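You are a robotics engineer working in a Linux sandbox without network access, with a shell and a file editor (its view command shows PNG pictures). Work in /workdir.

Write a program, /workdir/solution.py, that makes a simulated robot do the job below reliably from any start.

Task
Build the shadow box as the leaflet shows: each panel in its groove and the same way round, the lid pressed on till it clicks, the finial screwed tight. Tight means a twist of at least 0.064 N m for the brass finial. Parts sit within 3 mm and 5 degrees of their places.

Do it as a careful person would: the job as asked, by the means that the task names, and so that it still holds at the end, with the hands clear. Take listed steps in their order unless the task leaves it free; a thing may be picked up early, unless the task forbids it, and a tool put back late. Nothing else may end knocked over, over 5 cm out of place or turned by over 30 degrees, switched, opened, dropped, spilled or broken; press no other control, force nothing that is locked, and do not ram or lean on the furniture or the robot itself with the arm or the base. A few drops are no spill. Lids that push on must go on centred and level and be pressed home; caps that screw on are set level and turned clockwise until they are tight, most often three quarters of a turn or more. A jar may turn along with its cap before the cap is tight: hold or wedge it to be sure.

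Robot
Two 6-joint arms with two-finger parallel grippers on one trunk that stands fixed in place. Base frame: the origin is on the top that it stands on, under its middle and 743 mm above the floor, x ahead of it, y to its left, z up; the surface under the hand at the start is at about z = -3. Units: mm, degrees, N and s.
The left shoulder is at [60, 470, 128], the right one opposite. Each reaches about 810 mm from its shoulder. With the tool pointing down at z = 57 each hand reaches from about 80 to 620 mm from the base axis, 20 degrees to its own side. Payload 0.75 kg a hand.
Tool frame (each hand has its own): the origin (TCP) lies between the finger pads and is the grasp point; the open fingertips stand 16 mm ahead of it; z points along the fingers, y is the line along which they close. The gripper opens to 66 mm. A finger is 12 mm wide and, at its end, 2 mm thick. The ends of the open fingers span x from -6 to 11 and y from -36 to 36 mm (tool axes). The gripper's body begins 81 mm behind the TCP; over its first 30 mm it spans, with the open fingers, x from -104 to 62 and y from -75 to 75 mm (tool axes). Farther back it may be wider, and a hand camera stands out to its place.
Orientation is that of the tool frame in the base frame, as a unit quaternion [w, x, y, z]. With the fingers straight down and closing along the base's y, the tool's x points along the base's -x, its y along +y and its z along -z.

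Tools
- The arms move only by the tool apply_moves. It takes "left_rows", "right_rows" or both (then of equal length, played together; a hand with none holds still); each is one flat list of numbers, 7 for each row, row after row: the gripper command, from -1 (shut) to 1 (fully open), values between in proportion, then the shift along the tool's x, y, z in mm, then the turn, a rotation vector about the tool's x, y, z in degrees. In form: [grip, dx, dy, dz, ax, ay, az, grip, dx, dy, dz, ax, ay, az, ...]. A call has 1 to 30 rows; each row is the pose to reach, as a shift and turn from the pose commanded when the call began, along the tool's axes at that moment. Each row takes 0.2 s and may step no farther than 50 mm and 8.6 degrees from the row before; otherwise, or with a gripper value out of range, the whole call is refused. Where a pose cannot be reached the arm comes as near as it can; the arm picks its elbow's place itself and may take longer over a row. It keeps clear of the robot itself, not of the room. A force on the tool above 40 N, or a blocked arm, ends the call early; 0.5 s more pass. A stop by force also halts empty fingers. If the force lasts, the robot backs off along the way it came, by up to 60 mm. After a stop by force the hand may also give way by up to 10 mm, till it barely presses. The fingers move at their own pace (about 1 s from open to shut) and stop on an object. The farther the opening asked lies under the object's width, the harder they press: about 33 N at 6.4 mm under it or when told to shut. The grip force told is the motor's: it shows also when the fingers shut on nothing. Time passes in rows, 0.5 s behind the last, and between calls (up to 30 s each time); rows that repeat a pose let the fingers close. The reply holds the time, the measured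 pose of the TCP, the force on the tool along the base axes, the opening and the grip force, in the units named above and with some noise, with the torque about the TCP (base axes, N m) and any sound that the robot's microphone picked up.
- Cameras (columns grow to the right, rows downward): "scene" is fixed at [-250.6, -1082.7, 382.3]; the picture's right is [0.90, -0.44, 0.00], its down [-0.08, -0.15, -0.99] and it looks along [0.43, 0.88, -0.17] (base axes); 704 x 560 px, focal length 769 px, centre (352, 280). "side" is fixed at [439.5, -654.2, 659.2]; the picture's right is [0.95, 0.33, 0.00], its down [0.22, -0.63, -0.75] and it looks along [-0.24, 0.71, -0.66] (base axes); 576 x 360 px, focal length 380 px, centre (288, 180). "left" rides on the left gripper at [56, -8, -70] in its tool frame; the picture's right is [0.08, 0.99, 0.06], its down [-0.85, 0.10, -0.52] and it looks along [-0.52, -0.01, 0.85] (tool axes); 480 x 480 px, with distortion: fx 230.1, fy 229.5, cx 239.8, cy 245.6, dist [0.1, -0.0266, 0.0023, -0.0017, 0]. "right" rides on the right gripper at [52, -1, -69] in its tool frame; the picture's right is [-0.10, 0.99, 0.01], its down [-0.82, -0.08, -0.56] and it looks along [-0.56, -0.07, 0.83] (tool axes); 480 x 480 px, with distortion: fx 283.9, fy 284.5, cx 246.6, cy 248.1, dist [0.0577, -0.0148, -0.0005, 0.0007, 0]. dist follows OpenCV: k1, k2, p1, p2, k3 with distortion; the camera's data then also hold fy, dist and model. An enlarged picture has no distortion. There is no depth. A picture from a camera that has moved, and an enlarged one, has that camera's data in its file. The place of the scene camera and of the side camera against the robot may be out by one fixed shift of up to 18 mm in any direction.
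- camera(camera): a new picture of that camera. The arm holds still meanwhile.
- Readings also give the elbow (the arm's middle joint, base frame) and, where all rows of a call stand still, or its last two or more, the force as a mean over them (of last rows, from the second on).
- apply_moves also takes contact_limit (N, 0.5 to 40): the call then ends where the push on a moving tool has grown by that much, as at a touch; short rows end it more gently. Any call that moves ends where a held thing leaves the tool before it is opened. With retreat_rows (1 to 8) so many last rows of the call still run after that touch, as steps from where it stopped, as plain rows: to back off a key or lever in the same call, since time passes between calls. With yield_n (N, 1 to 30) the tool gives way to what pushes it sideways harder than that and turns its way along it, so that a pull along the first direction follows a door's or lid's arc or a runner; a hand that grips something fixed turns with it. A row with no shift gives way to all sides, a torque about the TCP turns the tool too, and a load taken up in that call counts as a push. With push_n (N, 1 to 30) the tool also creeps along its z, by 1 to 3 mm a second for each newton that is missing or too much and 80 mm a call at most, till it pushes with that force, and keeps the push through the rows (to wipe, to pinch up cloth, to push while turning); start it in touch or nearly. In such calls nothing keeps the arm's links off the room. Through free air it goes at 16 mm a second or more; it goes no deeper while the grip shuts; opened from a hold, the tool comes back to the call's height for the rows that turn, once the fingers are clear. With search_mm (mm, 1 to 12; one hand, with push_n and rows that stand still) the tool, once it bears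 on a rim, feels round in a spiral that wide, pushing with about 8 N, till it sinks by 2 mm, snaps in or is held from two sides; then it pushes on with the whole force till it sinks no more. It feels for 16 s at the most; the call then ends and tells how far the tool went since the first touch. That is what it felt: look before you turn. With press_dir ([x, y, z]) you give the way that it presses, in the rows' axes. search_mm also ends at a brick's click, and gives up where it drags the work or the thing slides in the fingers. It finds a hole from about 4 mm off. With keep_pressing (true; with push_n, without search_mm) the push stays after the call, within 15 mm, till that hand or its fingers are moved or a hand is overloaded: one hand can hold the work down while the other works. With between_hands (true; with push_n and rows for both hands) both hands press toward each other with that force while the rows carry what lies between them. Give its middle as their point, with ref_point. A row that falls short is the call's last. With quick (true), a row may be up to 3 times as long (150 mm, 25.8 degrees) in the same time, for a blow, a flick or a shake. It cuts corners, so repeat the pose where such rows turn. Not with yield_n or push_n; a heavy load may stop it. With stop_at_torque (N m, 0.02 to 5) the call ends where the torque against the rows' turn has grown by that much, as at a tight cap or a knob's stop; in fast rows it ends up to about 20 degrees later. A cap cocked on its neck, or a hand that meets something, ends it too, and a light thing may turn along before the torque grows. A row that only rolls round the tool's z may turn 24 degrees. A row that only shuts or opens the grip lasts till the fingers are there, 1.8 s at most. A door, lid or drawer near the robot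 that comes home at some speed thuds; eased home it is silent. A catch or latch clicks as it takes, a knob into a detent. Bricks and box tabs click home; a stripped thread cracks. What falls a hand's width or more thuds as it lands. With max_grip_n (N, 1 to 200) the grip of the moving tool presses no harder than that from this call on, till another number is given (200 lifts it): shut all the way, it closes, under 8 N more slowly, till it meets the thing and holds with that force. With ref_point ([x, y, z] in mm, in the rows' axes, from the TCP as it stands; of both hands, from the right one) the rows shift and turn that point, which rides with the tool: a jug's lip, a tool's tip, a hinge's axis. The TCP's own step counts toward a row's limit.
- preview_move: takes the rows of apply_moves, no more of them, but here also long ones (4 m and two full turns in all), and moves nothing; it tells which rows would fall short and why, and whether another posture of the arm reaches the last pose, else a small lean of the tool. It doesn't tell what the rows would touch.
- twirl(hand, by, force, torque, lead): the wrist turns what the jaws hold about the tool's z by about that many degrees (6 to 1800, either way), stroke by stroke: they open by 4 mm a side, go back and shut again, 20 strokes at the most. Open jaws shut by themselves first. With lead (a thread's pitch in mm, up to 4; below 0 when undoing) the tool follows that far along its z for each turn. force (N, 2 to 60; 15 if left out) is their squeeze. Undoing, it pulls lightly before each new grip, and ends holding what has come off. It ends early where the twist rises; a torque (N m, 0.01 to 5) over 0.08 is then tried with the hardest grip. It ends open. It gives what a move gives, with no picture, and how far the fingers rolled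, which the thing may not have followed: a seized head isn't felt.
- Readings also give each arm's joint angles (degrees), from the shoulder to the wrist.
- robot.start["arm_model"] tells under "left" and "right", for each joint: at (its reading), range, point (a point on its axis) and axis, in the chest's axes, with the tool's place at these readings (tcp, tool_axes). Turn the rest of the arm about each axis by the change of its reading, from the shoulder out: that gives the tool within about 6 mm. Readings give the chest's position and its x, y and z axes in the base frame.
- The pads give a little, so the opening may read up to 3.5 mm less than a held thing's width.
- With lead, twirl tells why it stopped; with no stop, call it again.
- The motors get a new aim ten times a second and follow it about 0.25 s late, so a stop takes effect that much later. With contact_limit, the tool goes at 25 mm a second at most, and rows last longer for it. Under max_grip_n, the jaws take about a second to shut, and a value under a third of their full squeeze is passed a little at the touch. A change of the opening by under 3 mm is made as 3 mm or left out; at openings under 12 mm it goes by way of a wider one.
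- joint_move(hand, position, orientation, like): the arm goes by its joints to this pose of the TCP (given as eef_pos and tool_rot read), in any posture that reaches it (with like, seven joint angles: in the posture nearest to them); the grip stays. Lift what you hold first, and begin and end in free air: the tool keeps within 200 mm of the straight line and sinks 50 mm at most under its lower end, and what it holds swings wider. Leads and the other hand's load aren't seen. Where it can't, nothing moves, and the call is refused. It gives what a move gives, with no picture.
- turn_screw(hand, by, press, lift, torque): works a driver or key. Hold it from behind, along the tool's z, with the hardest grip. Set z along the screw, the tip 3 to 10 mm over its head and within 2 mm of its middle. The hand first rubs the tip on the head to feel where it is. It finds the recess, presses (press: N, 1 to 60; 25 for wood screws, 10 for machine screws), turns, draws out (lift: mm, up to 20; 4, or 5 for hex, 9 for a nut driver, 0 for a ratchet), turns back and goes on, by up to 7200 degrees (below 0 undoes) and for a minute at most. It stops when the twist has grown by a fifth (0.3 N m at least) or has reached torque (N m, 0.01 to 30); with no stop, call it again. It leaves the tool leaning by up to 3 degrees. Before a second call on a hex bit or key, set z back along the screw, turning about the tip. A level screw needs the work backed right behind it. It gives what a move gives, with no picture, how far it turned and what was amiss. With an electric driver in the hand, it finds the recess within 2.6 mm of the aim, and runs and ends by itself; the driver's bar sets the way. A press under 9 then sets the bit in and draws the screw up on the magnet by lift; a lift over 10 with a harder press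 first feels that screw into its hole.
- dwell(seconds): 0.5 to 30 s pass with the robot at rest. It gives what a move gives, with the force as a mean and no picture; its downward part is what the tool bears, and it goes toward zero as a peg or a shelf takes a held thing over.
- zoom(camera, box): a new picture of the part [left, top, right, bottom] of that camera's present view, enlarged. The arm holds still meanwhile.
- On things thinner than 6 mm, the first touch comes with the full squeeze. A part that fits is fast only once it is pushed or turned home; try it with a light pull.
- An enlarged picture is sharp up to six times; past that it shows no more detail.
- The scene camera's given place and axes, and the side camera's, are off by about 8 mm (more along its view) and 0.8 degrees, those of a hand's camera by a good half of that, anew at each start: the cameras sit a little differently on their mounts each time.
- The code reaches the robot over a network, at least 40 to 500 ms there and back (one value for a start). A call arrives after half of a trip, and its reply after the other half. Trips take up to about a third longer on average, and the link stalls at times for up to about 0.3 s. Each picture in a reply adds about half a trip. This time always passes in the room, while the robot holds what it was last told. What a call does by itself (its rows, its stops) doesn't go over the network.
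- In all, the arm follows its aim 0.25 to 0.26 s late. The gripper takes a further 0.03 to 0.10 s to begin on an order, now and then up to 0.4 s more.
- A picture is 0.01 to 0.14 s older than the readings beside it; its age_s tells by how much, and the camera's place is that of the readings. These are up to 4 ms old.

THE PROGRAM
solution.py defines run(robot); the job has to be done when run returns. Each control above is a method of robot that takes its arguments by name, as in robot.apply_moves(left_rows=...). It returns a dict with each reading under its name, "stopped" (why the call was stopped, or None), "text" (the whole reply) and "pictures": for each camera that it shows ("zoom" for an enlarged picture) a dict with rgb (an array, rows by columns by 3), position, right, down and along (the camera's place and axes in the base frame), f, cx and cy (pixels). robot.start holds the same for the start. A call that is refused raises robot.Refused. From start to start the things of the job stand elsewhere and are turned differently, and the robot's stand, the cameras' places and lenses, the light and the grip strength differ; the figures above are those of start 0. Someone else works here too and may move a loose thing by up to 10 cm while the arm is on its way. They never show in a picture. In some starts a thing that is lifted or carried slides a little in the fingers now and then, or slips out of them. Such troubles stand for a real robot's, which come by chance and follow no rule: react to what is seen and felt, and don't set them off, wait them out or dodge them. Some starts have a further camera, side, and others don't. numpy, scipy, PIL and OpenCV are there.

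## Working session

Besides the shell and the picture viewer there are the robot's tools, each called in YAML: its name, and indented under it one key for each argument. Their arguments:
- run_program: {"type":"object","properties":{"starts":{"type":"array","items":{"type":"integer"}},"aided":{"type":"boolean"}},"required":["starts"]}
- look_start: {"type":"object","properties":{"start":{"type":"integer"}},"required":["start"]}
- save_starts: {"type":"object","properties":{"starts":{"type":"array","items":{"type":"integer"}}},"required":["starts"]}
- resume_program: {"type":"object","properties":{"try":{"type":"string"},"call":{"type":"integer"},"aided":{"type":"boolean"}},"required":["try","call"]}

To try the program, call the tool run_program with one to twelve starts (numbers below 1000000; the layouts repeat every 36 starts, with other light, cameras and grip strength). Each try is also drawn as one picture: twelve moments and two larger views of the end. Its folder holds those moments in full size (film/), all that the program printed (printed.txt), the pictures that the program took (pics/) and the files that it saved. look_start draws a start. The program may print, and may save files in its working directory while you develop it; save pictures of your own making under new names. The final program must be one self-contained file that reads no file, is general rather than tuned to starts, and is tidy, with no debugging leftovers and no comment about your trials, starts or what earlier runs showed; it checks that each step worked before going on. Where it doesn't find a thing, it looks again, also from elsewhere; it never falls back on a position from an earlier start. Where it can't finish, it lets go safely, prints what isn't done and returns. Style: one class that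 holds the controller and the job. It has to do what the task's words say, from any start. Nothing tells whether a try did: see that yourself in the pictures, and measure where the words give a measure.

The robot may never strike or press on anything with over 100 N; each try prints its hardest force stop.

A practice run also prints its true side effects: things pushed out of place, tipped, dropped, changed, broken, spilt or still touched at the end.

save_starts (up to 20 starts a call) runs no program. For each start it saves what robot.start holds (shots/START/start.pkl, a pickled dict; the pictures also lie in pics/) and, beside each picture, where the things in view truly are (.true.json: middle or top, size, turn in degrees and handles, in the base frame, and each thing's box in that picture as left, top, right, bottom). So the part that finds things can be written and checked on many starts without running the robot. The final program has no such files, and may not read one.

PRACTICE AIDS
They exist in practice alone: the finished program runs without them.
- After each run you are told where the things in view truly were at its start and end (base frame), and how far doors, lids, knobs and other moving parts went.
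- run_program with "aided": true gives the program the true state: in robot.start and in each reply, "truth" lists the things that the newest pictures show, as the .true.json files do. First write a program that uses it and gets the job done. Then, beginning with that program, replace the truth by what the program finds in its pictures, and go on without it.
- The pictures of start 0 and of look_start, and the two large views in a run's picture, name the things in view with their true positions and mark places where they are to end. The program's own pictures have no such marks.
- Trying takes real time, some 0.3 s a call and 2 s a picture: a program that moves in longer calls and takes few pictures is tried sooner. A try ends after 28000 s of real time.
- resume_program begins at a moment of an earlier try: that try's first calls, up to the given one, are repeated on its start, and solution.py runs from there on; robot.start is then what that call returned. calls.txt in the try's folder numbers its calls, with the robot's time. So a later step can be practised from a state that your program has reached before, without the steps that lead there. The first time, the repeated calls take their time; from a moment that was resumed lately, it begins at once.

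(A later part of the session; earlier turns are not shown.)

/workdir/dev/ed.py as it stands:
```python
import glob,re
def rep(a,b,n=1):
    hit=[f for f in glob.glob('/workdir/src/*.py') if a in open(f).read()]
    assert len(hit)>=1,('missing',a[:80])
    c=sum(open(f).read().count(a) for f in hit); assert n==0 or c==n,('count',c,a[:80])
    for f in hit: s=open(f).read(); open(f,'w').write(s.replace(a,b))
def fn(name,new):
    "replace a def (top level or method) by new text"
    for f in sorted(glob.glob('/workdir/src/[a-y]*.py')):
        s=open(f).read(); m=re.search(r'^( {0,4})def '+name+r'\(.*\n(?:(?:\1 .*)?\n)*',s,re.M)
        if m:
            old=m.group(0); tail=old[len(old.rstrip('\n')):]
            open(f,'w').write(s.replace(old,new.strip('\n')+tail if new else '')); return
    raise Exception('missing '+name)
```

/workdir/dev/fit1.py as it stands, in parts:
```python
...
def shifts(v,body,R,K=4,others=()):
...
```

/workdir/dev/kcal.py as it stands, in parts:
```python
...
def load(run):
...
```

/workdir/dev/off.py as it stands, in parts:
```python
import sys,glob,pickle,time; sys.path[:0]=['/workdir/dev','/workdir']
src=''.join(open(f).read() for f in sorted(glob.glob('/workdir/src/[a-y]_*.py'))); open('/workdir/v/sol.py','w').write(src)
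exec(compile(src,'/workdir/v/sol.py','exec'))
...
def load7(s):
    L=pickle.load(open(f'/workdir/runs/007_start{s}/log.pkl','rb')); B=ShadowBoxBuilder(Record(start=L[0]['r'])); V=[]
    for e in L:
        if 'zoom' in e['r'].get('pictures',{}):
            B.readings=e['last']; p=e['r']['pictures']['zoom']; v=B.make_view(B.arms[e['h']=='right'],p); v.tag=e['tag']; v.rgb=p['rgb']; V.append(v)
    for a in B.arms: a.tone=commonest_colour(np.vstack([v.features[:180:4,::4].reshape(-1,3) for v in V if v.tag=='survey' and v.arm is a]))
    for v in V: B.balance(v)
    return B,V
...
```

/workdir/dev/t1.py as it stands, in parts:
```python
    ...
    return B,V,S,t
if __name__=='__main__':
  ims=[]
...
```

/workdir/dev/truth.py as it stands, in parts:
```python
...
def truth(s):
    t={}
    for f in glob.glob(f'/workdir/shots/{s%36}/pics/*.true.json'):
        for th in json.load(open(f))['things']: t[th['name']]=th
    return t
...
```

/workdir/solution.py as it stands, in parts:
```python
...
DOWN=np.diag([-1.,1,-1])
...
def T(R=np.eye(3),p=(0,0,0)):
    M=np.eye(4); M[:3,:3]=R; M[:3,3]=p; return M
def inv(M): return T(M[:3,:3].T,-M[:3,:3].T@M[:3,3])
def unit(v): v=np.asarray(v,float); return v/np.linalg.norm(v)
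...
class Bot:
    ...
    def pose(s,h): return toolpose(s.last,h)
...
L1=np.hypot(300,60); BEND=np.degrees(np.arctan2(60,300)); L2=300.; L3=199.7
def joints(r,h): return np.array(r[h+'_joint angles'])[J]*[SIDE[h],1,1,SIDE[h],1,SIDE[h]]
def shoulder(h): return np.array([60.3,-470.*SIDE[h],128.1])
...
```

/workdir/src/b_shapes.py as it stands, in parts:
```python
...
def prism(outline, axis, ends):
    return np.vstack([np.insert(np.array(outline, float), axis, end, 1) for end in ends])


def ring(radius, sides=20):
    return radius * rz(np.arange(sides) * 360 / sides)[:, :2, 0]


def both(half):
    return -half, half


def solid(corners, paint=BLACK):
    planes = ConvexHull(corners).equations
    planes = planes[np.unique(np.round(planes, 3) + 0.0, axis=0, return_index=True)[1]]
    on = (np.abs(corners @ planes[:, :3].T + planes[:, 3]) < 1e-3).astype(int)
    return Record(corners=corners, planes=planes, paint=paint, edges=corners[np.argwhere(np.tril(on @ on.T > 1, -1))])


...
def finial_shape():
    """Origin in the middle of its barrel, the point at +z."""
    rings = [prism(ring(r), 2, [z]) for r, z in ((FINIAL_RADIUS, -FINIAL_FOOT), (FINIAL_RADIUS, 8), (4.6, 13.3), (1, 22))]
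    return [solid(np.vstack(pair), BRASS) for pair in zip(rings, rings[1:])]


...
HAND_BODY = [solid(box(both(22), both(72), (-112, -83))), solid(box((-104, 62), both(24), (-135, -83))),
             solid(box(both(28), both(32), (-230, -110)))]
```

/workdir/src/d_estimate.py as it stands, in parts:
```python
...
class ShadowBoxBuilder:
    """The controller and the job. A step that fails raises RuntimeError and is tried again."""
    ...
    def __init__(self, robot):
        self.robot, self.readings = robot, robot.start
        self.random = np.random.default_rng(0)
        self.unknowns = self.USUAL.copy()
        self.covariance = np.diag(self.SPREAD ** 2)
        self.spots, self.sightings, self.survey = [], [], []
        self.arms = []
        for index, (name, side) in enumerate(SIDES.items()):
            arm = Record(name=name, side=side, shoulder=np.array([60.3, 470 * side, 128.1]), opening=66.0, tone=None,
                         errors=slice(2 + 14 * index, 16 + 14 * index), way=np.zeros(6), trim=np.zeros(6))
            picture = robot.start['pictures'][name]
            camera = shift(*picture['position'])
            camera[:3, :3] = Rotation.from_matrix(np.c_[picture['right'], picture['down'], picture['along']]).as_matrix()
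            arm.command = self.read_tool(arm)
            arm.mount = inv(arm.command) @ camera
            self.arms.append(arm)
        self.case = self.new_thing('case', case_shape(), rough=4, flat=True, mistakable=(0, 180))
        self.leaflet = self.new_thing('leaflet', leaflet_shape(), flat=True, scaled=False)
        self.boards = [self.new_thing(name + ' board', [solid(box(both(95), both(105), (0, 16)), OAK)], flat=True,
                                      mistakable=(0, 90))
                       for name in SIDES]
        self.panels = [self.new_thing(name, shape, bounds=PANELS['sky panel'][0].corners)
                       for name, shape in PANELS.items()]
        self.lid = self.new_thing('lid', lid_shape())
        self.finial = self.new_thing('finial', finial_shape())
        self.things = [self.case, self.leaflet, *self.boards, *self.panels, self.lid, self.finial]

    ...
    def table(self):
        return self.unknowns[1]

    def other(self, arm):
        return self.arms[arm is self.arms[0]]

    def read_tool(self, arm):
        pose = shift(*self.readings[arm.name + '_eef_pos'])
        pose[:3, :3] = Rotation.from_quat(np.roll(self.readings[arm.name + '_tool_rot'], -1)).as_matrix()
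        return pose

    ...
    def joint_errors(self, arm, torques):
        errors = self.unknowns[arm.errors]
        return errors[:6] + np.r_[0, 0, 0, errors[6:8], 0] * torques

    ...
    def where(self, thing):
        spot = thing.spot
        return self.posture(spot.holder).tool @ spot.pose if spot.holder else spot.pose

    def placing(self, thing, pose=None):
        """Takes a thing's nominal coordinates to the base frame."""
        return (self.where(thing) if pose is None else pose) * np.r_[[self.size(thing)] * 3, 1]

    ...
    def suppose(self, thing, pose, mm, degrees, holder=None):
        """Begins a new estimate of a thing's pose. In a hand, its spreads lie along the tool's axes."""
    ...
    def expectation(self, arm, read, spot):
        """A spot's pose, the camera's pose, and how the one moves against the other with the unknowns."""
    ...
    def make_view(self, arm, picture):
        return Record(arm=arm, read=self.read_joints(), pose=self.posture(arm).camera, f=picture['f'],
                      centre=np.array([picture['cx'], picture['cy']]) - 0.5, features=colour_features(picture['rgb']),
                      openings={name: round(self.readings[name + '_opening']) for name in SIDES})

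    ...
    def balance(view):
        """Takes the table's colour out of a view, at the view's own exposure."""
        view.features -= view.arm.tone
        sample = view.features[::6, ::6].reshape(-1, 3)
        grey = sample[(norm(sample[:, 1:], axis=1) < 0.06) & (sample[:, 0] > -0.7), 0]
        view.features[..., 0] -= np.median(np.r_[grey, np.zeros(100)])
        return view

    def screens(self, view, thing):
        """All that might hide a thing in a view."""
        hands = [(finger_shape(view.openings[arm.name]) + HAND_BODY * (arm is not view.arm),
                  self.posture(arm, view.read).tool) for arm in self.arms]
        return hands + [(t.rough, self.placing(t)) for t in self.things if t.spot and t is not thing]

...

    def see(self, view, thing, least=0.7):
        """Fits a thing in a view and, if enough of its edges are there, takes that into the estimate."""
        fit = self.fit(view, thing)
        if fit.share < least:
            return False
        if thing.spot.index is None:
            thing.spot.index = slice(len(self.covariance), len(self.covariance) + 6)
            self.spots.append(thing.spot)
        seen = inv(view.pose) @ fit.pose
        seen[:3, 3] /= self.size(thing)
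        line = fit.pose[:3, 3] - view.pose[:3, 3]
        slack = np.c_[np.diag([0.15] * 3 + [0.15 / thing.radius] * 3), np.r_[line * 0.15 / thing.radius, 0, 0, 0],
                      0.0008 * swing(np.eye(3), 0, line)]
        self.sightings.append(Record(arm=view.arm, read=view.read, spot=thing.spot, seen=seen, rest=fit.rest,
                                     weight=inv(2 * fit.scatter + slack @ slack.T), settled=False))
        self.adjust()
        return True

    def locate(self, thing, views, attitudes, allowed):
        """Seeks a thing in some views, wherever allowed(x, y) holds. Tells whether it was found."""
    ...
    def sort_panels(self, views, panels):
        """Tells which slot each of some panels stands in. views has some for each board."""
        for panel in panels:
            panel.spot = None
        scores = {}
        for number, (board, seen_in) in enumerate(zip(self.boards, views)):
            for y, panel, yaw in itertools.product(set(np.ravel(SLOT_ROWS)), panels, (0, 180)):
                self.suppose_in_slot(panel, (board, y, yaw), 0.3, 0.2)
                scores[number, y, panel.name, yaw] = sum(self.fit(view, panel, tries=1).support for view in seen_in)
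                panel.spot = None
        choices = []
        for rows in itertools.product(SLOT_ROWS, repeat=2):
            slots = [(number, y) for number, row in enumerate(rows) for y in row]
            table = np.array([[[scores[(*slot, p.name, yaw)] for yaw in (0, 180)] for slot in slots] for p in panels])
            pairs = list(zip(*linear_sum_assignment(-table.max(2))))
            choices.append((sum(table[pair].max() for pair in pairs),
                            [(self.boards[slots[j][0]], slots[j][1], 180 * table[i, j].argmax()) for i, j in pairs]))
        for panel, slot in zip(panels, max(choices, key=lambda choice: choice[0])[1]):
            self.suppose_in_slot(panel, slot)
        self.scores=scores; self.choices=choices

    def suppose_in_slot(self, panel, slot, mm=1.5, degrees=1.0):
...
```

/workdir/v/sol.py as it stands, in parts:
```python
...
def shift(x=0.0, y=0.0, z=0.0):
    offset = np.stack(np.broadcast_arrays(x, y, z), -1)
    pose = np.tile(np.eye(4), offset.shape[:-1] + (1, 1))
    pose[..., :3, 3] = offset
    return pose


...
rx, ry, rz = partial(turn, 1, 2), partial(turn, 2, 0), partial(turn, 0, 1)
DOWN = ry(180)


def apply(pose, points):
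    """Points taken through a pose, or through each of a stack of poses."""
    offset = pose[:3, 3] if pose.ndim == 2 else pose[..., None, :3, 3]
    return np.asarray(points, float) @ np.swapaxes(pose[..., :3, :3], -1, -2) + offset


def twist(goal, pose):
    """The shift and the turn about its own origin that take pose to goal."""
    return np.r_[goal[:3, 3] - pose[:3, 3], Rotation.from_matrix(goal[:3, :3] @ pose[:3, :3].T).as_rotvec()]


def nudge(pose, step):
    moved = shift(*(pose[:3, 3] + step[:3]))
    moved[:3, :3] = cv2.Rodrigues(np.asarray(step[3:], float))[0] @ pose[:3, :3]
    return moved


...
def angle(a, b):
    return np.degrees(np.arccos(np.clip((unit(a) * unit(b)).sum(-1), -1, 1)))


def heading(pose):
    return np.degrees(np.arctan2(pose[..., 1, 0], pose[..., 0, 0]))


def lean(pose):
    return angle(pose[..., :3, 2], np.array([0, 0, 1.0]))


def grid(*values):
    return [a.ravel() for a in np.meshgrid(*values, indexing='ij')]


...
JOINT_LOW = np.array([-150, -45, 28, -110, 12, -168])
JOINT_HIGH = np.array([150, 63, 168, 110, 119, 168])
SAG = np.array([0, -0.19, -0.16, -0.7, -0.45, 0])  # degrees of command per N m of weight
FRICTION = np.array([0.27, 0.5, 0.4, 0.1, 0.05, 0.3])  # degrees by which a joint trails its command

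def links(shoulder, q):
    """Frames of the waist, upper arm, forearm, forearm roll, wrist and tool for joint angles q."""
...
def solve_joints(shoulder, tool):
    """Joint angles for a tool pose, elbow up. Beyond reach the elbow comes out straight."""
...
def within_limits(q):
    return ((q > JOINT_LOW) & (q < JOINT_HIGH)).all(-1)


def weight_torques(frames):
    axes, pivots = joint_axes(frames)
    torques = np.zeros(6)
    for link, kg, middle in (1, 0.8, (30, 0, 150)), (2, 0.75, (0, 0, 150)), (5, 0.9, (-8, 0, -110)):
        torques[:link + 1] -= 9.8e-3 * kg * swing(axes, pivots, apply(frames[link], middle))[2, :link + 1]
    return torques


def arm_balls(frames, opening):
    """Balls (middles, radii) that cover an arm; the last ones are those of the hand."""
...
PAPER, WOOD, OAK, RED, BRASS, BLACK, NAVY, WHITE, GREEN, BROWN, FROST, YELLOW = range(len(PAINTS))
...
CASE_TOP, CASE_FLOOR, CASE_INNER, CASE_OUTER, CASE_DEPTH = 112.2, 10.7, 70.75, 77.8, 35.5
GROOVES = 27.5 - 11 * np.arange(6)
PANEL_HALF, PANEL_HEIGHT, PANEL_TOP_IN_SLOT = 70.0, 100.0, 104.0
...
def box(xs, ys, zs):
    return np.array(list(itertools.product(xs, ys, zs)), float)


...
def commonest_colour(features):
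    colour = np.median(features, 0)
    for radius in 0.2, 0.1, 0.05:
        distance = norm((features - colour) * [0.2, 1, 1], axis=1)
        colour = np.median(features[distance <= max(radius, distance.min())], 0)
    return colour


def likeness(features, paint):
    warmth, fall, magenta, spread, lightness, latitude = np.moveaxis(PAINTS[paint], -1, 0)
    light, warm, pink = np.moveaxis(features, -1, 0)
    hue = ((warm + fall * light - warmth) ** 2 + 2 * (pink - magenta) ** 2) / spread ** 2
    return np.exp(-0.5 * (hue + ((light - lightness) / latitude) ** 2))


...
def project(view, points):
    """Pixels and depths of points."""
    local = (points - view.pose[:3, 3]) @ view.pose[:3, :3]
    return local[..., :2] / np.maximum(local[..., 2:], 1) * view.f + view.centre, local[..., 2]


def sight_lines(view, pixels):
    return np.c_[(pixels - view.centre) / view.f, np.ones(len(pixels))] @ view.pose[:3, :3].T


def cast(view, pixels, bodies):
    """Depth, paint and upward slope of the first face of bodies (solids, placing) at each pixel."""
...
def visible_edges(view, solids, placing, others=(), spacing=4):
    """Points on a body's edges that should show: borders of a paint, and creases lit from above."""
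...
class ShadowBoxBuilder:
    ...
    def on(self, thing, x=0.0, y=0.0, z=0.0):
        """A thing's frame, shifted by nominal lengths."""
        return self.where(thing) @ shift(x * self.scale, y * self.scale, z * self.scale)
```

```bash
cd /workdir && python - <<'E'
import sys,re; sys.path[:0]=['dev']
from ed import *
rep("(4.6, 13.3)","(4.85, 13)")
rep("        self.scores=scores; self.choices=choices\n","")
rep('''             solid(box(both(28), both(32), (-230, -110)))]
''','''             solid(box(both(28), both(32), (-230, -110)))]
# The robot's own mast and arm bases, and the nearest that a wall behind the left base can be.
FIXTURES = [solid(prism(ring(55, 8), 2, (-20, 110))),
            solid(np.vstack([box(both(25), both(25), [100]), box((-350, -150), both(25), [600])]))]
FIXTURES += [solid(part * [1, side, 1]) for side in (1, -1) for part in (
    box((-155, 166), (362, 578), (-20, 8)), box((-130, 0), (412, 528), (0, 75)),
    prism(ring(66, 12) + (60, 470), 2, (0, 150)))]
FIXTURES += [solid(apply(shift(166, 595) @ rz(yaw), box(both(900), (0, 400), both(900)))) for yaw in (0, -14)]
''')
fn('new_thing','''
    def new_thing(name, solids, rough=None, bounds=None, flat=False, scaled=True, mistakable=(0,), least=0.68):
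        """Its first few solids (rough) make its outline. A flat thing stands level on the table.

        It can be mistaken for itself at some turns, and counts as seen when a least share of its edges shows.
        """
        corners = np.vstack([part.corners for part in solids]) if bounds is None else bounds
        low, high = corners.min(0), corners.max(0)
        hull = solid(corners[ConvexHull(corners).vertices])
        skin = np.vstack([np.linspace(a, b, int(norm(b - a) / 25) + 2) for a, b in hull.edges])
        return Record(name=name, solids=solids, rough=solids[:rough], hull=hull, middle=(low + high) / 2,
                      skin=skin[np.unique(skin // 8, axis=0, return_index=True)[1]], radius=norm(high - low) / 2,
                      flat=flat, scaled=scaled, mistakable=mistakable, least=least, spot=None)
''')
rep("def see(self, view, thing, least=0.7):","def see(self, view, thing):"); rep("fit.share < least","fit.share < thing.least")
rep("mistakable=(0, 90))","mistakable=(0, 90), least=0.55)"); rep("finial_shape())\n        self.things","finial_shape(), least=0.6)\n        self.things")
E
cat > src/e_motion.py <<'E'
    # ------------------------------------------------------------------------------------ keeping clear

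    def room(self, points, ignore=(), arm=None):
        """How far points are from the fixtures, the things and, if one arm is named, the other."""
        bodies = [(part, np.eye(4)) for part in FIXTURES + self.unexplored]
        bodies += [(t.hull, self.placing(t)) for t in self.things
                   if t.spot and not any(t is other for other in ignore) and not (arm and t.spot.holder is arm)]
        flat = points.reshape(-1, 3)
        gaps = [(planes[:, :3] @ flat.T + planes[:, 3:]).max(0) for planes in (b.planes @ inv(p) for b, p in bodies)]
        if arm:
            opposite = self.other(arm)
            gaps += [norm(flat - middle, axis=1) - radius - 10
                     for middle, radius in zip(*arm_balls(self.posture(opposite).frames, opposite.opening))]
        return np.min(gaps, 0).reshape(points.shape[:-1])

    def held(self, arm):
        return next((t for t in self.things if t.spot and t.spot.holder is arm), None)

    def clearance(self, arm, q, ignore=()):
        """The least gap round an arm and what it holds, for each row of joint angles."""
        frames = links(arm.shoulder, np.atleast_2d(q))
        points, radii = arm_balls(frames, arm.opening)
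        own = norm(points[:, :6, None] - points[:, None, 8:], axis=-1) - radii[:6, None] - radii[8:] + 25
        thing = self.held(arm)
        if thing:
            points = np.concatenate([points, apply(frames[5] @ self.placing(thing, thing.spot.pose), thing.skin)], 1)
            radii = np.pad(radii, (0, len(thing.skin)))
        gaps = np.minimum(self.room(points, ignore, arm), points[..., 2] - self.table) - radii
        return np.minimum(gaps.min(1), own.min((1, 2)))

    def ease(self, arm, tools, ignore=()):
        """The clearance at each of a stack of tool poses; far below zero where the joints can't do it."""
        q = solve_joints(arm.shoulder, tools)
        gaps, fine = np.full(q.shape[:-1], -1e3), within_limits(q)
        if fine.any():
            gaps[fine] = np.concatenate([self.clearance(arm, part, ignore)
                                         for part in np.array_split(q[fine], fine.sum() // 300 + 1)])
        return gaps

    def route(self, arm, goal):
        """Joint angles to pass on a clear way to goal."""
        start = self.posture(arm).q
        need = min(22, *self.clearance(arm, [start, goal])) - 4
        ways = [[start, goal]]
        for lift in np.linspace(0.1, 1.3, 150):
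            ends = np.array([start, goal])
            vias = ends + np.minimum(lift * self.random.uniform(0.3, 1, (2, 1)), 1) * (RAISED - ends) * [0, 1, 1, 1, 1, 0]
            vias += lift * self.random.normal(size=(2, 6)) * [8, 4, 4, 8, 8, 8]
            ways.append([start, *np.clip(vias, JOINT_LOW, JOINT_HIGH), goal])
        for way in ways:
            if all(self.clearance(arm, np.linspace(a, b, int(norm((b - a) / [2, 2, 2, 3, 3, 6])) + 2)).min() >= need
                   for a, b in zip(way, way[1:])):
                return way[1:]
        raise RuntimeError(f'the {arm.name} arm has no clear way')

    # ------------------------------------------------------------------------------------ moving

    def call(self, control, arm, **arguments):
        """Runs a control that moves an arm, and raises if it was stopped."""
        try:
            self.readings = control(**arguments)
        except self.robot.Refused as refusal:
            raise RuntimeError(f'refused: {refusal}') from refusal
        self.at_rest = False
        if self.readings['stopped']:
            arm.command = self.read_tool(arm)
            raise RuntimeError(f"stopped: {self.readings['stopped']}")

    def send(self, arm, poses, **options):
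        for first in range(0, len(poses), 20):
            batch = poses[first:first + 20]
            steps = inv(arm.command) @ batch
            rows = np.c_[np.full(len(steps), arm.opening / 33 - 1), steps[:, :3, 3],
                         Rotation.from_matrix(steps[:, :3, :3]).as_rotvec(degrees=True)]
            self.call(self.robot.apply_moves, arm, **{arm.name + '_rows': rows.ravel().tolist()}, **options)
            arm.command = batch[-1]

    def anchor(self, arm):
        """Makes the robot's commanded pose the one that is kept here. For free air."""
        quaternion = np.roll(Rotation.from_matrix(arm.command[:3, :3]).as_quat(), 1)
        self.call(self.robot.joint_move, arm, hand=arm.name, position=arm.command[:3, 3].tolist(),
                  orientation=quaternion.tolist(), like=self.readings[arm.name + '_joint angles'])

    def grip(self, arm, opening):
        """Opens or shuts the fingers, and gives the opening that they reach."""
        if opening != arm.opening:
            arm.opening = opening
            self.send(arm, np.array([arm.command] * 3))
        return self.readings[arm.name + '_opening']

    def follow(self, arm, path, pace=40.0, **options):
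        """Passes through true joint angles, at pace mm a row, allowing for the joints' sag and friction."""
        last, poses = self.posture(arm).q, [arm.command]
        for q in path:
            arm.way, last = np.clip(arm.way + (q - last) / 0.15, -1, 1), q
            torques = weight_torques(links(arm.shoulder, q))
            order = q - self.joint_errors(arm, torques) + SAG * torques + FRICTION * arm.way + arm.trim
            begin = solve_joints(arm.shoulder, poses[-1])
            for count in itertools.count(2):
                leg = links(arm.shoulder, np.linspace(begin, order, count))[5]
                steps = inv(leg[:-1]) @ leg[1:]
                if norm(steps[:, :3, 3], axis=1).max() < pace and Rotation.from_matrix(
                        steps[:, :3, :3]).magnitude().max() < np.radians(min(8, pace / 3)):
                    break
            poses += list(leg[1:])
        self.send(arm, np.array(poses[1:] + poses[-1:]), **options)

    def joints_for(self, arm, tools):
        q = solve_joints(arm.shoulder, tools)
        if not ((q > JOINT_LOW - 5) & (q < JOINT_HIGH + 5)).all():
            raise RuntimeError(f'out of reach for the {arm.name} arm')
        return q

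    def travel(self, arm, tool):
        """Takes the tool to a pose in free air, round whatever is in the way."""
        arm.trim = np.zeros(6)
        self.follow(arm, self.route(arm, self.joints_for(arm, tool)), 28 if self.held(arm) else 42)

    def park(self, arm):
        home = shift(240, 290 * arm.side, 330) @ DOWN
        if norm(twist(home, self.posture(arm).tool) * np.repeat([1, 200], 3)) > 30:
            self.travel(arm, home)

    def slide(self, arm, *tools, pace=10.0, **options):
        """Takes the tool through poses in straight lines."""
        path = [self.posture(arm).tool]
        for tool in tools:
            begin, step = path[-1], twist(tool, path[-1])
            path += [nudge(begin, share * step) for share in np.linspace(0, 1, int(norm(step[:3]) / 18) + 2)[1:]]
        self.follow(arm, self.joints_for(arm, np.array(path[1:])), pace, **options)

    def settle(self, arm, tool, points=((0, 0, 10),), within=(0.8, 0.8, 1.5), tries=6):
        """Slides to a pose and corrects till some points of the tool's frame are where they should be."""
        self.slide(arm, tool)
        goal = self.joints_for(arm, tool)
        for _ in range(tries):
            posture = self.posture(arm)
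            if (np.abs(apply(tool, points) - apply(posture.tool, points)) < within).all():
                break
            arm.trim = np.clip(arm.trim + 0.7 * (goal - posture.q), -2, 2)
            self.follow(arm, [goal])

    # ------------------------------------------------------------------------------------ looking

    def snap(self, arm, target=None, radius=0.0):
        """A view from a hand's camera: all of it, or enlarged round a target."""
        if not self.at_rest:
            self.readings, self.at_rest = self.robot.dwell(seconds=0.5), True
        lens = self.robot.start['pictures'][arm.name]
        width = len(lens['rgb'])
        middle, half = np.full(2, width / 2), width / 2
        if target is not None:
            local = apply(inv(self.posture(arm).camera), target)
            slopes = local[:2] / max(local[2], 1)
            half = np.clip(lens['f'] * radius / norm(local) * (1 + slopes @ slopes), 40, half)
            slopes *= 1 + lens.get('dist', [0])[0] * slopes @ slopes
            middle = np.clip(slopes * lens['f'] + (lens['cx'], lens['cy']), half, width - half)
        reply = self.robot.zoom(camera=arm.name, box=np.r_[middle - half, middle + half].astype(int).tolist())
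        view = self.make_view(arm, reply['pictures']['zoom'])
        return view if arm.tone is None else self.balance(view)

    def look(self, arm, target, toward, distance, radius=1e3, past=(), fresh=False):
        """Takes a hand's camera to about a distance from a target, in about a direction, and gives its view.

        The things in past may lie in the line of sight. With fresh, postures unlike earlier ones are preferred.
        """
        count, uniform = 5000, self.random.uniform
        toward = unit(np.asarray(toward, float))
        lines = unit(toward + self.random.normal(size=(count, 3)) * uniform(0, 0.7, (count, 1)))
        far, aside = uniform(0.85, 1.35, count), uniform(-14, 14, count)
        tools = (shift(*target) @ rz(np.degrees(np.arctan2(lines[:, 1], lines[:, 0]))) @ ry(angle(lines, UP))
                 @ shift(z=far * distance) @ DOWN @ rz(uniform(0, 360, count)) @ rx(-21) @ ry(aside) @ inv(arm.mount))
        q = solve_joints(arm.shoulder, tools)
        cost = angle(lines, toward) + 40 * np.abs(far - 1) + 0.2 * np.abs(aside)
        if fresh:
            earlier = np.array([s.read[arm.name] for s in self.sightings if s.arm is arm] + [self.posture(arm).q])
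            cost -= 0.5 * norm((q[:, None] - earlier) * [1, 1, 1, 1, 1, 0.6], axis=2).min(1)
        else:
            cost += 0.03 * norm(q - self.posture(arm).q, axis=1)
        order = np.argsort(cost)
        order = order[within_limits(q[order])]
        for batch in np.array_split(order, len(order) // 150 + 1) if len(order) else ():
            sight = target + lines[batch, None] * np.linspace(40, distance * 0.8, 7)[:, None]
            hidden = np.maximum(20 - self.room(sight, past, arm).min(1), 0)
            fine = self.clearance(arm, q[batch]) > 25
            if fine.any():
                self.travel(arm, tools[batch[fine][(cost[batch] + hidden)[fine].argmin()]])
                return self.snap(arm, target, radius)
        raise RuntimeError(f'the {arm.name} arm has nowhere to look from')

    def look_at(self, arm, thing, toward, slack=0.0, **options):
        return self.look(arm, self.middle(thing), toward, 150 + 1.2 * thing.radius, thing.radius + 20 + slack,
                         self.things, **options)

    def nearest_arm(self, point):
        return self.arms[int(point[1] < 0)]

E
cat > src/f_job.py <<'E'
    # ------------------------------------------------------------------------------------ finding things

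    def take_stock(self):
        """Finds the things on the table, and calibrates both arms on the case."""
        for arm in self.arms:
            x, y = self.posture(arm).tool[:2, 3] * 0.85 + arm.shoulder[:2] * 0.15
            self.slide(arm, shift(x, y, 305) @ DOWN, shift(240, 290 * arm.side, 330) @ DOWN, pace=40)
            self.anchor(arm)
            self.grip(arm, NARROW)
        self.survey = []
        for arm in self.arms:
            views = []
            for y, yaw, pitch in (260, 90, 18), (230, 90, 0), (140, 90, -15), (200, 25, -24):
                self.travel(arm, shift(230, y * arm.side, 330) @ rz(-yaw * arm.side) @ ry(pitch) @ DOWN)
                views.append(self.snap(arm))
            if arm.tone is None:
                arm.tone = commonest_colour(np.vstack([v.features[:180:4, ::4].reshape(-1, 3) for v in views[:3]]))
                views = [self.balance(view) for view in views]
            self.survey += views
            self.park(arm)
        self.find(self.case, self.survey)
        self.find(self.leaflet, self.survey)
        self.unexplored = self.unexplored[:1]
        for arm in self.arms:
            seen = 0
            for slack, x, y in (50, 0, 0.3), (25, 0.6, 0.6), (10, -0.6, 0.6), (0, 0, 1.4), (0, 0, 0), (0, -0.3, 0.8):
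                seen += self.see(self.look_at(arm, self.case, (x, y * arm.side, 1), slack, fresh=True), self.case)
            self.park(arm)
            if seen < 4:
                raise RuntimeError('the case was not seen well enough')
        for thing in self.lid, *self.boards:
            self.find(thing, self.survey)
        self.find_panels(self.panels)
        self.unexplored = []
        self.find(self.finial, self.survey)

    def find(self, thing, views=()):
        """Finds a thing in some views, or else by looking round the table from more and more places."""
        lying = np.concatenate([rz(np.arange(0, 360, 30)) @ ry(tilt) for tilt in (90, 60)] + [[np.eye(4)]])
        attitudes, xs, ys = {
            'case': (rz(np.arange(0, 360, 15)), (80, 480), (-220, 220)),
            'leaflet': (rz(np.arange(-114, -65, 8)), (260, 620), (-280, 280)),
            'left board': (rz(np.arange(0, 180, 10)), (0, 550), (80, 500)),
            'right board': (rz(np.arange(0, 180, 10)), (0, 550), (-500, -80)),
            'lid': (shift(z=12) @ rz(np.arange(0, 180, 12)), (-60, 550), (-520, 520)),
            'finial': (np.concatenate([shift(z=z) @ lying for z in (10, 26)]), (-100, 560), (-560, 580)),
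        }[thing.name]

        def allowed(x, y):
            return xs[0] < x < xs[1] and ys[0] < y < ys[1]

        def found_in(pictures):
            if thing is not self.finial:
                return self.locate(thing, pictures, attitudes, allowed)
            for glint in [point for point in self.glints(pictures) if allowed(*point[:2])][:2]:
                arm = self.nearest_arm(glint)
                close = [self.look(arm, glint, (x, 0, 1), 200, 45, self.boards) for x in both(0.4)]
                if self.locate(thing, close, attitudes, allowed):
                    return True
            return False

        last = [self.middle(thing)] * 2 if thing.spot else []
        thing.spot = None
        if views and found_in(views):
            return
        places = np.c_[tuple(grid((120, 330), (-300, -100, 100, 300, 420), [0]))]
        places = sorted(places, key=lambda place: norm(place - (last[0] if last else (np.mean(xs), np.mean(ys), 0))))
        for place in last + places:
            arm = self.nearest_arm(place)
            self.park(self.other(arm))
            self.grip(arm, NARROW)
            sideways = np.r_[0.3 * unit(self.random.normal(size=2)), 0]
            if found_in([self.look(arm, place, UP + sign * sideways, 370, past=self.things) for sign in (1, -1)]):
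                return
        raise RuntimeError(f'the {thing.name} is not to be found')

    def glints(self, views):
        """Places near the table where small patches of brass show, the clearest first."""
        found = []
        for view in views:
            view.pose = self.posture(view.arm, view.read).camera
            brass = likeness(view.features, BRASS)
            patch = cv2.GaussianBlur(brass, (0, 0), 3) - 1.5 * cv2.GaussianBlur(brass, (0, 0), 14)
            pixels = np.argwhere((patch == ndimage.maximum_filter(patch, 25)) & (patch > 0.12))[:, ::-1]
            eye, lines = view.pose[:3, 3], sight_lines(view, pixels)
            points = eye + lines * (self.table + 15 - eye[2]) / np.minimum(lines[:, 2:], -1e-3)
            printed = cast(view, pixels, [(self.leaflet.rough, self.placing(self.leaflet))])[1] >= 0
            found += zip(patch[tuple(pixels[~printed].T[::-1])], points[~printed])
        places = []
        for _, point in sorted(found, key=lambda entry: -entry[0]):
            if all(norm(point - place) > 40 for place in places):
                places.append(point)
        return places

    def find_panels(self, panels):
        """Looks at each board from both sides, and places the panels in its slots."""
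        views = []
        for arm, board in zip(self.arms, self.boards):
            self.park(self.other(arm))
            views.append([self.look(arm, self.on(board, z=45)[:3, 3], (self.where(board) @ rx(tilt))[:3, 2], 330, 160,
                                    self.things) for tilt in both(22)])
            if not any([self.see(view, board) for view in views[-1]]):
                self.find(board, views[-1])
        self.sort_panels(views, panels)
        for panel in panels:
            if not any([self.see(view, panel) for view in views[panel.slot[0] is self.boards[1]]]):
                raise RuntimeError(f'the {panel.name} is not in any slot')

    # ------------------------------------------------------------------------------------ handling

    def check_again(self, arm, thing):
        """Looks from where the hand is whether a thing is still in its place, and notes small shifts."""
        self.suppose(thing, self.where(thing), (2.5, 2.5, 1), (0.7, 0.7, 2))
        if not self.see(self.snap(arm, self.middle(thing), thing.radius + 25), thing):
            raise RuntimeError(f'the {thing.name} is no longer where it was')

    def pick(self, arm, thing, grasp, width, opening):
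        """Grips a thing where it is width thick. grasp is the tool's pose in the thing's frame."""
        self.park(self.other(arm))
        self.travel(arm, self.where(thing) @ grasp @ shift(z=-80))
        self.grip(arm, max(opening, 50))
        self.check_again(arm, thing)
        self.grip(arm, opening)
        self.settle(arm, self.where(thing) @ grasp @ shift(z=-30), within=2.5, tries=2)
        self.settle(arm, self.where(thing) @ grasp, within=1.0)
        reached = self.grip(arm, 0)
        if not -3.6 < reached - width * self.scale < 2:
            raise RuntimeError(f'the {thing.name} is not between the fingers')
        tool = self.posture(arm).tool
        in_hand = nudge(inv(grasp), twist(inv(tool) @ self.where(thing), inv(grasp)) * [1, 0, 1, 0, 1, 0])
        self.suppose(thing, tool @ in_hand, (2, 0.5, 2), (0.4, 2, 0.4), arm)

    def lift(self, arm, height):
        self.slide(arm, shift(z=height) @ self.posture(arm).tool)

    def tool_for(self, thing, pose):
        """Where the tool has to be for the thing that it holds to have a pose."""
        return pose @ inv(thing.spot.pose)

    def let_go(self, arm, opening):
        """Opens the fingers and draws the hand back along them."""
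        thing = self.held(arm)
        if thing:
            self.suppose(thing, self.where(thing), 5, 4)
        self.grip(arm, opening)
        self.slide(arm, self.posture(arm).tool @ shift(z=-55), pace=15)

    # ------------------------------------------------------------------------------------ the case

    def place_case(self):
        """Stands the case where both hands reach over it and each camera can face the panels."""
        case = self.case
        x, y, skew, flip = grid(np.arange(150, 331, 15), np.arange(-75, 76, 15), (0, -15, 15, -30, 30), (0, 180))
        places = np.concatenate([[self.where(case)], shift(x, y, self.table) @ rz(skew + flip)])
        gaps = self.room(apply(self.placing(case, places), case.skin), [case]).min(1)
        elbow = np.min([solve_joints(arm.shoulder, places @ shift(z=255) @ DOWN)[:, 2] for arm in self.arms], 0)
        cost = (np.abs((heading(places) + 90) % 180 - 90) ** 2 / 100 + norm(places[:, :2, 3] - (215, 0), axis=1) / 10
                + np.maximum(45 - gaps, 0) / 3 + 100 * (gaps < 12) + 3 * np.maximum(38 - elbow, 0))
        if cost[0] < cost.min() + 6:
            return
        best = np.argsort(cost)[:60]
        along, tilt, flip = grid((0, -18, 18), (0, -15, 15, -28, 28), (0, 180))
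        grasps = shift(along, 33.5 * self.scale, CASE_TOP * self.scale - 6) @ ry(tilt) @ rz(flip) @ DOWN @ shift(-4)
        plans = []
        for arm in self.arms:
            self.park(arm)
        for arm in self.arms:
            tools = places[np.r_[0, best], None] @ grasps
            fine = np.all([self.ease(arm, poses, [case]) > 10
                           for poses in (tools, tools @ shift(z=-80), shift(z=70) @ tools)], 0)
            total = cost[best, None] + np.abs(along) / 4 + np.abs(tilt) / 8 + 1e3 * ~(fine[0] & fine[1:])
            place, grasp = np.unravel_index(total.argmin(), total.shape)
            plans.append((total.min(), arm, places[best[place]], grasps[grasp]))
        total, arm, place, grasp = min(plans, key=lambda plan: plan[0])
        if total > 1e3:
            raise RuntimeError('no hand can bring the case near')
        self.pick(arm, case, grasp, 4, 26)
        self.lift(arm, 55)
        self.travel(arm, self.tool_for(case, shift(z=55) @ place))
        self.settle(arm, self.tool_for(case, shift(z=22) @ place), within=3, tries=2)
        self.slide(arm, self.tool_for(case, shift(z=-1) @ place), pace=4)
        self.let_go(arm, 26)
        if not self.see(self.look_at(arm, case, (0, 0.4 * arm.side, 1), 20), case):
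            raise RuntimeError('the case is not where it was put')

    # ------------------------------------------------------------------------------------ the panels

    def watch(self, watcher, height, yaw, rise=28, distance=270, radius=125):
        """A view of the case, round a point at some height, from the watcher's side of it."""
        across = self.where(self.case)[:3, 1]
        across = rz(yaw)[:3, :3] @ across * np.sign(across[1]) * watcher.side
        self.grip(watcher, NARROW)
        return self.look(watcher, self.on(self.case, z=height)[:3, 3], across + UP * np.tan(np.radians(rise)), distance,
                         radius, [self.case, self.held(self.other(watcher)), *self.fitted])

    def renew(self, *things):
        """Allows for the case having been nudged and a held thing having slid."""
        for thing in things:
            holder = thing.spot.holder
            self.suppose(thing, self.where(thing), *((2, 0.3, 2), (0.2, 2, 0.2)) if holder else (2, 1), holder)

    def fit_panel(self, panel, groove):
        case = self.case
        if not panel.spot.holder:
            self.take_panel(panel)
        arm = panel.spot.holder
        watcher = self.other(arm)

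        def entry(height, inset=0.75, tilt=0.0):
            """The tool's pose with the panel's lower right corner so high over the case and so far from its wall."""
            corner = self.on(case, CASE_INNER - inset, groove, CASE_TOP + height) @ ry(tilt)
            return self.tool_for(panel, corner @ shift(-PANEL_HALF * self.scale, 0, PANEL_HEIGHT * self.scale))

        def corners():
            """The panel's lower corners, from the groove's mouth."""
            return apply(inv(self.on(case, 0, groove, CASE_TOP)) @ self.placing(panel), lower_corners)

        def measure(view):
            if not all([self.see(view, thing) for thing in (panel, case)]):
                raise RuntimeError(f'the {panel.name} and the case were not both seen')

        lower_corners = box(both(PANEL_HALF), [0], [-PANEL_HEIGHT])
        self.travel(arm, entry(28))
        self.renew(case, panel)
        view = self.watch(watcher, 125, -25)
        if self.fit(view, panel, rz(180)).support > self.fit(view, panel).support + 3:
            self.suppose(panel, self.where(panel) @ rz(180), (2, 0.5, 2), (0.4, 2, 0.4), arm)
            measure(view)
            self.park(watcher)
            self.travel(arm, entry(28))
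        else:
            measure(view)
        self.settle(arm, entry(12, 2.5, 4), within=2, tries=2)
        measure(self.watch(watcher, 125, 25))
        self.settle(arm, entry(5, 2.5, 4), apply(panel.spot.pose, lower_corners), (1.0, 0.9, 2.0))
        self.slide(arm, entry(-5, 2.5, 4), pace=3)
        self.dbg('in', corners())
        self.slide(arm, entry(-5, -1.5, 4), pace=3)
        self.dbg('slid', corners())
        self.slide(arm, entry(-13, -1.0, 3.5), entry(-20, -0.5, 2), pace=3)
        self.dbg('down', corners())
        self.renew(case, panel)
        measure(self.snap(watcher, self.on(case, z=110)[:3, 3], 125))
        self.dbg('seen', corners())
        if corners()[:, 2].max() > -7 or np.abs(corners()[:, 1]).max() > 4:
            self.lift(arm, 30)
            raise RuntimeError(f'the {panel.name} did not enter its groove')
        self.slide(arm, entry(-35), entry(-75), pace=6)
        self.dbg('deep', corners())
        self.settle(arm, entry(-86 if groove == GROOVES[0] else -91), within=(3, 3, 1.5), tries=2)
        self.dbg('end', corners())
        self.let_go(arm, 13)
        seat = self.on(case, 0, groove, CASE_FLOOR + PANEL_HEIGHT)
        self.suppose(panel, seat, (1, 1, 3), 0.5)
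        self.renew(case)
        view = self.watch(watcher, 90, 0, 50)
        self.see(view, case), self.see(view, panel)
        self.dbg('seat', corners())
        self.fitted.append(panel)

    def take_panel(self, panel):
        """Draws a panel out of its slot by the middle of its top edge."""
        arm = self.nearest_arm(self.middle(panel))
        tilt, flip = grid((0, -12, 12), (0, 180))
        grasps = shift(z=-8) @ ry(tilt) @ rz(flip) @ DOWN @ shift(-4, 0, -15)
        tools = self.where(panel) @ grasps
        over = self.on(self.case, z=CASE_TOP + PANEL_HEIGHT + 28)
        gaps = np.min([self.ease(arm, poses, [panel]) for poses in (tools, shift(z=130) @ tools)], 0)
        cost = np.maximum(25 - gaps, 0) + np.abs(tilt) + np.abs(solve_joints(arm.shoulder, tools)[:, 5]) / 60
        cost += 500 * ~within_limits(solve_joints(arm.shoulder, over @ grasps))
        self.pick(arm, panel, grasps[cost.argmin()], 3, 22)
        self.lift(arm, 125)

    # ------------------------------------------------------------------------------------ all of it

    def run(self):
        self.take_stock()
        self.place_case()
        for panel, groove in zip(self.panels, GROOVES):
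            self.fit_panel(panel, groove)


def run(robot):
    ShadowBoxBuilder(robot).run()
E
cat > dev/tail.py <<'E'


# ======== dev tail
import pickle, time, os, sys, traceback
np.set_printoptions(suppress=True,precision=1,linewidth=220)
cv2.setNumThreads(1)
class Rec:
    def __init__(s,r): s.r=r; s.start=r.start; s.Refused=r.Refused; s.f=open('rec.pkl','wb'); pickle.dump(r.start,s.f); s.n=0; s.last=r.start
    def __getattr__(s,name):
        def f(**kw):
            try: out=getattr(s.r,name)(**kw)
            except s.Refused as e: pickle.dump((name,kw,str(e)),s.f); raise
            s.n+=1; o=dict(out); o['pictures']={k:{**p,'rgb':cv2.imencode('.png',p['rgb'])[1]} for k,p in (out.get('pictures') or {}).items()}
            pickle.dump((name,kw,o),s.f); s.f.flush(); s.last=out; return out
        return f
class Dev(ShadowBoxBuilder):
    nv=0; draw_all=False; out='.'
    def dbg(s,*a):
        print(f"[{s.robot.n} t{s.readings['t']:.0f}]",*[np.array2string(x.ravel()) if isinstance(x,np.ndarray) else f'{x:.2f}' if isinstance(x,float) else x for x in a],file=s.log,flush=True)
    def make_view(s,arm,p):
        v=super().make_view(arm,p); v.rgb=p['rgb']; s.nv+=1; v.id=s.robot.n
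        for t in s.robot.last.get('truth') or []: s.truth[t['name']]=t
        return v
    def fit(s,*a,**k):
        s.lastfit=super().fit(*a,**k); return s.lastfit
    def overlay(s,v,t,pose,tag=''):
        im=v.rgb[:,:,::-1].copy(); P=s.placing(t,pose); c=visible_edges(v,t.solids,P,s.screens(v,t),6)
        for p,bd in zip(project(v,apply(P,c.points))[0],c.border): cv2.circle(im,tuple((p*8).astype(int).tolist()),7,(255,0,255) if bd else (255,0,0),-1,cv2.LINE_AA,3)
        cv2.imwrite(f'{s.out}/o{v.id:03d}_{t.name.split()[0]}{tag}.jpg',im)
    def see(s,v,t):
        before=s.expectation(v.arm,v.read,t.spot)[0]; ok=super().see(v,t); f=s.lastfit
        s.dbg('  see' if ok else '  MISS',v.id,v.arm.name[0],t.name,f.share,f.count,twist(s.expectation(v.arm,v.read,t.spot)[0],before)*[1,1,1,57,57,57],*(['misfit',s.sightings[-1].misfit] if ok else []))
        if s.draw_all or not ok: s.overlay(v,t,f.pose,'' if ok else '_x')
        return ok
    def settle(s,arm,tool,points=((0,0,10),),*a,**k):
        n=s.robot.n; r=super().settle(arm,tool,points,*a,**k); s.dbg('  settle',s.robot.n-n,apply(s.posture(arm).tool,points)-apply(tool,points)); return r
    def call(s,control,arm,**kw):
        try: super().call(control,arm,**kw)
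        finally:
            x=[l for l in s.readings.get('text','').split('\n') if l and not l.startswith(('t:','left_','right_','chest','left joints','right joints'))]
            if x: s.dbg('  TEXT',x)
    def grip(s,arm,o):
        r=super().grip(arm,o)
        if o==0: s.dbg('  grip',r)
        return r
def traced(name):
    f=getattr(ShadowBoxBuilder,name)
    def g(s,*a,**k):
        s.dbg('>',name,*[x.name for x in a if hasattr(x,'name')],'cpu',int(time.process_time()),'scale',f'{s.scale:.4f}')
        if name in ('fit_panel','fit_lid','fit_finial'):
            pickle.dump({k:v for k,v in s.__dict__.items() if k not in('robot','log','survey','lastfit')}|{'start':s.robot.start},open(f'{s.out}/state{s.robot.n}.pkl','wb')) if name!='fit_panel' else 0
        try: return f(s,*a,**k)
        except RuntimeError as e: s.dbg('FAIL',name,str(e)); raise
    setattr(Dev,name,g)
for n in 'take_stock find find_panels pick place_case fit_panel fit_lid fit_finial stand_finial screw_finial recover let_go inspect'.split():
    if hasattr(ShadowBoxBuilder,n): traced(n)
def run(robot):
    B=Dev(Rec(robot)); B.log=open('log.txt','w'); B.truth={}
    try: B.run()
    except RuntimeError as e: print('ERR',e)
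    finally: B.dbg('END cpu',int(time.process_time()))
E
cat > dev/replay.py <<'E'
"usage: replay.py RUN [stopcall]; redraws overlays in v/r; uses src now (or run's own code with OWN=1)"
import sys,glob,os,pickle,shutil; sys.path[:0]=['/workdir/dev','/workdir']
def replay(run,stop=10**9,own=False,draw=True):
    d=glob.glob(f'/workdir/runs/{run}')[0]
    src=open(f'/workdir/builds/{os.path.basename(d)[:3]}.py').read() if own else ''.join(open(f).read() for f in sorted(glob.glob('/workdir/src/[a-y]_*.py')))
    src+=open('/workdir/dev/tail.py').read(); G={'__name__':'sol'}; open('/workdir/v/solr.py','w').write(src); exec(compile(src,'/workdir/v/solr.py','exec'),G)
    class Stop(BaseException): pass
    class Play:
        class Refused(Exception): pass
        def __init__(s): s.f=open(d+'/rec.pkl','rb'); s.start=s.last=pickle.load(s.f); s.n=0
        def __getattr__(s,name):
            def f(**kw):
                if s.n>=stop: raise Stop
                try: nm,k,o=pickle.load(s.f)
                except EOFError: raise Stop
                if nm!=name or set(k)!=set(kw): print('diverged at',s.n,nm,name); raise Stop
                if isinstance(o,str): raise s.Refused(o)
                for p in o['pictures'].values(): p['rgb']=G['cv2'].imdecode(p['rgb'],1)
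                s.n+=1; s.last=o; return o
            return f
    shutil.rmtree('/workdir/v/r',ignore_errors=True); os.makedirs('/workdir/v/r')
    B=G['Dev'](Play()); B.out='/workdir/v/r'; B.log=open('/workdir/v/r/log.txt','w'); B.truth={}; B.draw_all=draw
    return B,G,Stop
def go(B,Stop):
    try: B.run()
    except (Stop,RuntimeError) as e: pass
if __name__=='__main__':
    B,G,Stop=replay(sys.argv[1],int(sys.argv[2]) if len(sys.argv)>2 else 10**9,bool(os.environ.get('OWN'))); go(B,Stop)
E
cat > build.sh <<'E'
#!/bin/bash
# build.sh [clean]: concatenates src into solution.py (with the dev tail unless clean); keeps a copy under the next run number
cd /workdir; mkdir -p builds; n=$(printf %03d $((10#$(ls runs | tail -1 | cut -c1-3)+1)))
cat src/[a-y]_*.py > builds/$n.py
if [ "$1" = clean ]; then cp builds/$n.py solution.py; else cat builds/$n.py dev/tail.py $1 > solution.py; fi
python -c "import ast;ast.parse(open('solution.py').read())" && echo built $n $(wc -l < builds/$n.py) lines
E
chmod +x build.sh; python - <<'E'
import sys,re; sys.path[:0]=['dev']
from ed import *
rep("DOWN = ry(180)\n","DOWN = ry(180)\nUP = np.array([0, 0, 1.0])\n"); rep("np.array([0, 0, 1.0]))","UP)")
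rep("SAG = ","RAISED = np.array([0, -3, 68, 0, 108, 0])\nSAG = ")
rep("[0.27, 0.5, 0.4, 0.1, 0.05, 0.3]","[0.22, 0.45, 0.3, 0.08, 0.03, 0.25]")
rep("self.spots, self.sightings, self.survey = [], [], []","""self.spots, self.sightings, self.survey, self.fitted = [], [], [], []
        self.unexplored = [solid(box((-100, 700), both(450), (0, 115))), solid(box((410, 700), both(450), (0, 270)))]
        self.at_rest = False""")
E
./build.sh
```

```text
built 012 1222 lines
```

run_program:
  starts: [24,111]
  aided: true

```text
start 24: the program crashed; ended at 4 s after 2 calls; force stops 0; side effects: none; picture: runs/012_start24/film.png
truly, at the start (base frame, mm): grooved case middle [276.0, -17.0, 52.0], turned -87.0 degrees; sky panel middle [326.0, -300.0, 49.0], turned 80.0 degrees; hills panel middle [399.0, 212.0, 49.0], turned -102.0 degrees; village panel middle [289.0, -294.0, 49.0], turned 81.0 degrees; forest panel middle [445.0, 203.0, 49.0], turned 78.0 degrees; stag panel middle [352.0, 222.0, 49.0], turned -102.0 degrees; clear pane middle [251.0, -287.0, 49.0], turned -100.0 degrees; gabled lid middle [152.0, -272.0, 38.0], turned -131.0 degrees; brass finial middle [242.0, 340.0, 7.0], turned -10.0 degrees; slotted board middle [375.0, 217.0, 5.0], turned -102.0 degrees; shadow box leaflet middle [525.0, -96.0, 130.0], turned -104.0 degrees; panel board middle [246.0, -287.0, 5.0], turned -100.0 degrees
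truly, at the end (base frame, mm): grooved case middle [276.0, -17.0, 52.0], turned -87.0 degrees; sky panel middle [326.0, -300.0, 49.0], turned 80.0 degrees; hills panel middle [399.0, 212.0, 49.0], turned -102.0 degrees; village panel middle [289.0, -294.0, 49.0], turned 81.0 degrees; forest panel middle [445.0, 203.0, 49.0], turned 78.0 degrees; stag panel middle [352.0, 222.0, 49.0], turned -102.0 degrees; clear pane middle [251.0, -287.0, 49.0], turned -100.0 degrees; gabled lid middle [152.0, -272.0, 38.0], turned -131.0 degrees; brass finial middle [242.0, 340.0, 7.0], turned -10.0 degrees; shadow box leaflet middle [525.0, -96.0, 130.0], turned -104.0 degrees; panel board middle [246.0, -287.0, 5.0], turned -100.0 degrees; slotted board middle [375.0, 217.0, 5.0], turned -102.0 degrees
Traceback (most recent call last):
  File "solution.py", line 1281, in run
    try: B.run()
         ~~~~~^^
  File "solution.py", line 1215, in run
    self.take_stock()
    ~~~~~~~~~~~~~~~^^
  File "solution.py", line 1274, in g
    try: return f(s,*a,**k)
                ~^^^^^^^^^^
  File "solution.py", line 947, in take_stock
    self.grip(arm, NARROW)
                   ^^^^^^
NameError: name 'NARROW' is not defined

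start 111: the program crashed; ended at 3 s after 2 calls; force stops 0; side effects: none; picture: runs/012_start111/film.png
truly, at the start (base frame, mm): grooved case middle [299.0, 51.0, 57.0], turned -28.0 degrees; sky panel middle [393.0, -177.0, 53.0], turned 97.0 degrees; hills panel middle [309.0, -188.0, 53.0], turned 97.0 degrees; village panel middle [332.0, 306.0, 53.0], turned 98.0 degrees; forest panel middle [351.0, -182.0, 53.0], turned 97.0 degrees; stag panel middle [227.0, 291.0, 53.0], turned 98.0 degrees; clear pane middle [279.0, 298.0, 53.0], turned 98.0 degrees; gabled lid middle [239.0, -291.0, 37.0], turned -58.0 degrees; brass finial middle [93.0, 286.0, 7.0], turned -171.0 degrees; shadow box leaflet middle [521.0, 50.0, 129.0], turned -86.0 degrees; panel board middle [304.0, -188.0, 5.0], turned -83.0 degrees; slotted board middle [253.0, 294.0, 5.0], turned -82.0 degrees
truly, at the end (base frame, mm): grooved case middle [299.0, 51.0, 57.0], turned -28.0 degrees; sky panel middle [393.0, -177.0, 53.0], turned 97.0 degrees; hills panel middle [309.0, -188.0, 53.0], turned 97.0 degrees; village panel middle [332.0, 306.0, 53.0], turned 98.0 degrees; forest panel middle [351.0, -182.0, 53.0], turned 97.0 degrees; stag panel middle [227.0, 291.0, 53.0], turned 98.0 degrees; clear pane middle [279.0, 298.0, 53.0], turned 98.0 degrees; gabled lid middle [239.0, -291.0, 37.0], turned -58.0 degrees; brass finial middle [93.0, 286.0, 7.0], turned -171.0 degrees; shadow box leaflet middle [521.0, 50.0, 129.0], turned -86.0 degrees; panel board middle [304.0, -188.0, 5.0], turned -83.0 degrees; slotted board middle [253.0, 294.0, 5.0], turned -82.0 degrees
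Traceback (most recent call last):
  File "solution.py", line 1281, in run
    try: B.run()
         ~~~~~^^
  File "solution.py", line 1215, in run
    self.take_stock()
    ~~~~~~~~~~~~~~~^^
  File "solution.py", line 1274, in g
    try: return f(s,*a,**k)
                ~^^^^^^^^^^
  File "solution.py", line 947, in take_stock
    self.grip(arm, NARROW)
                   ^^^^^^
NameError: name 'NARROW' is not defined
```

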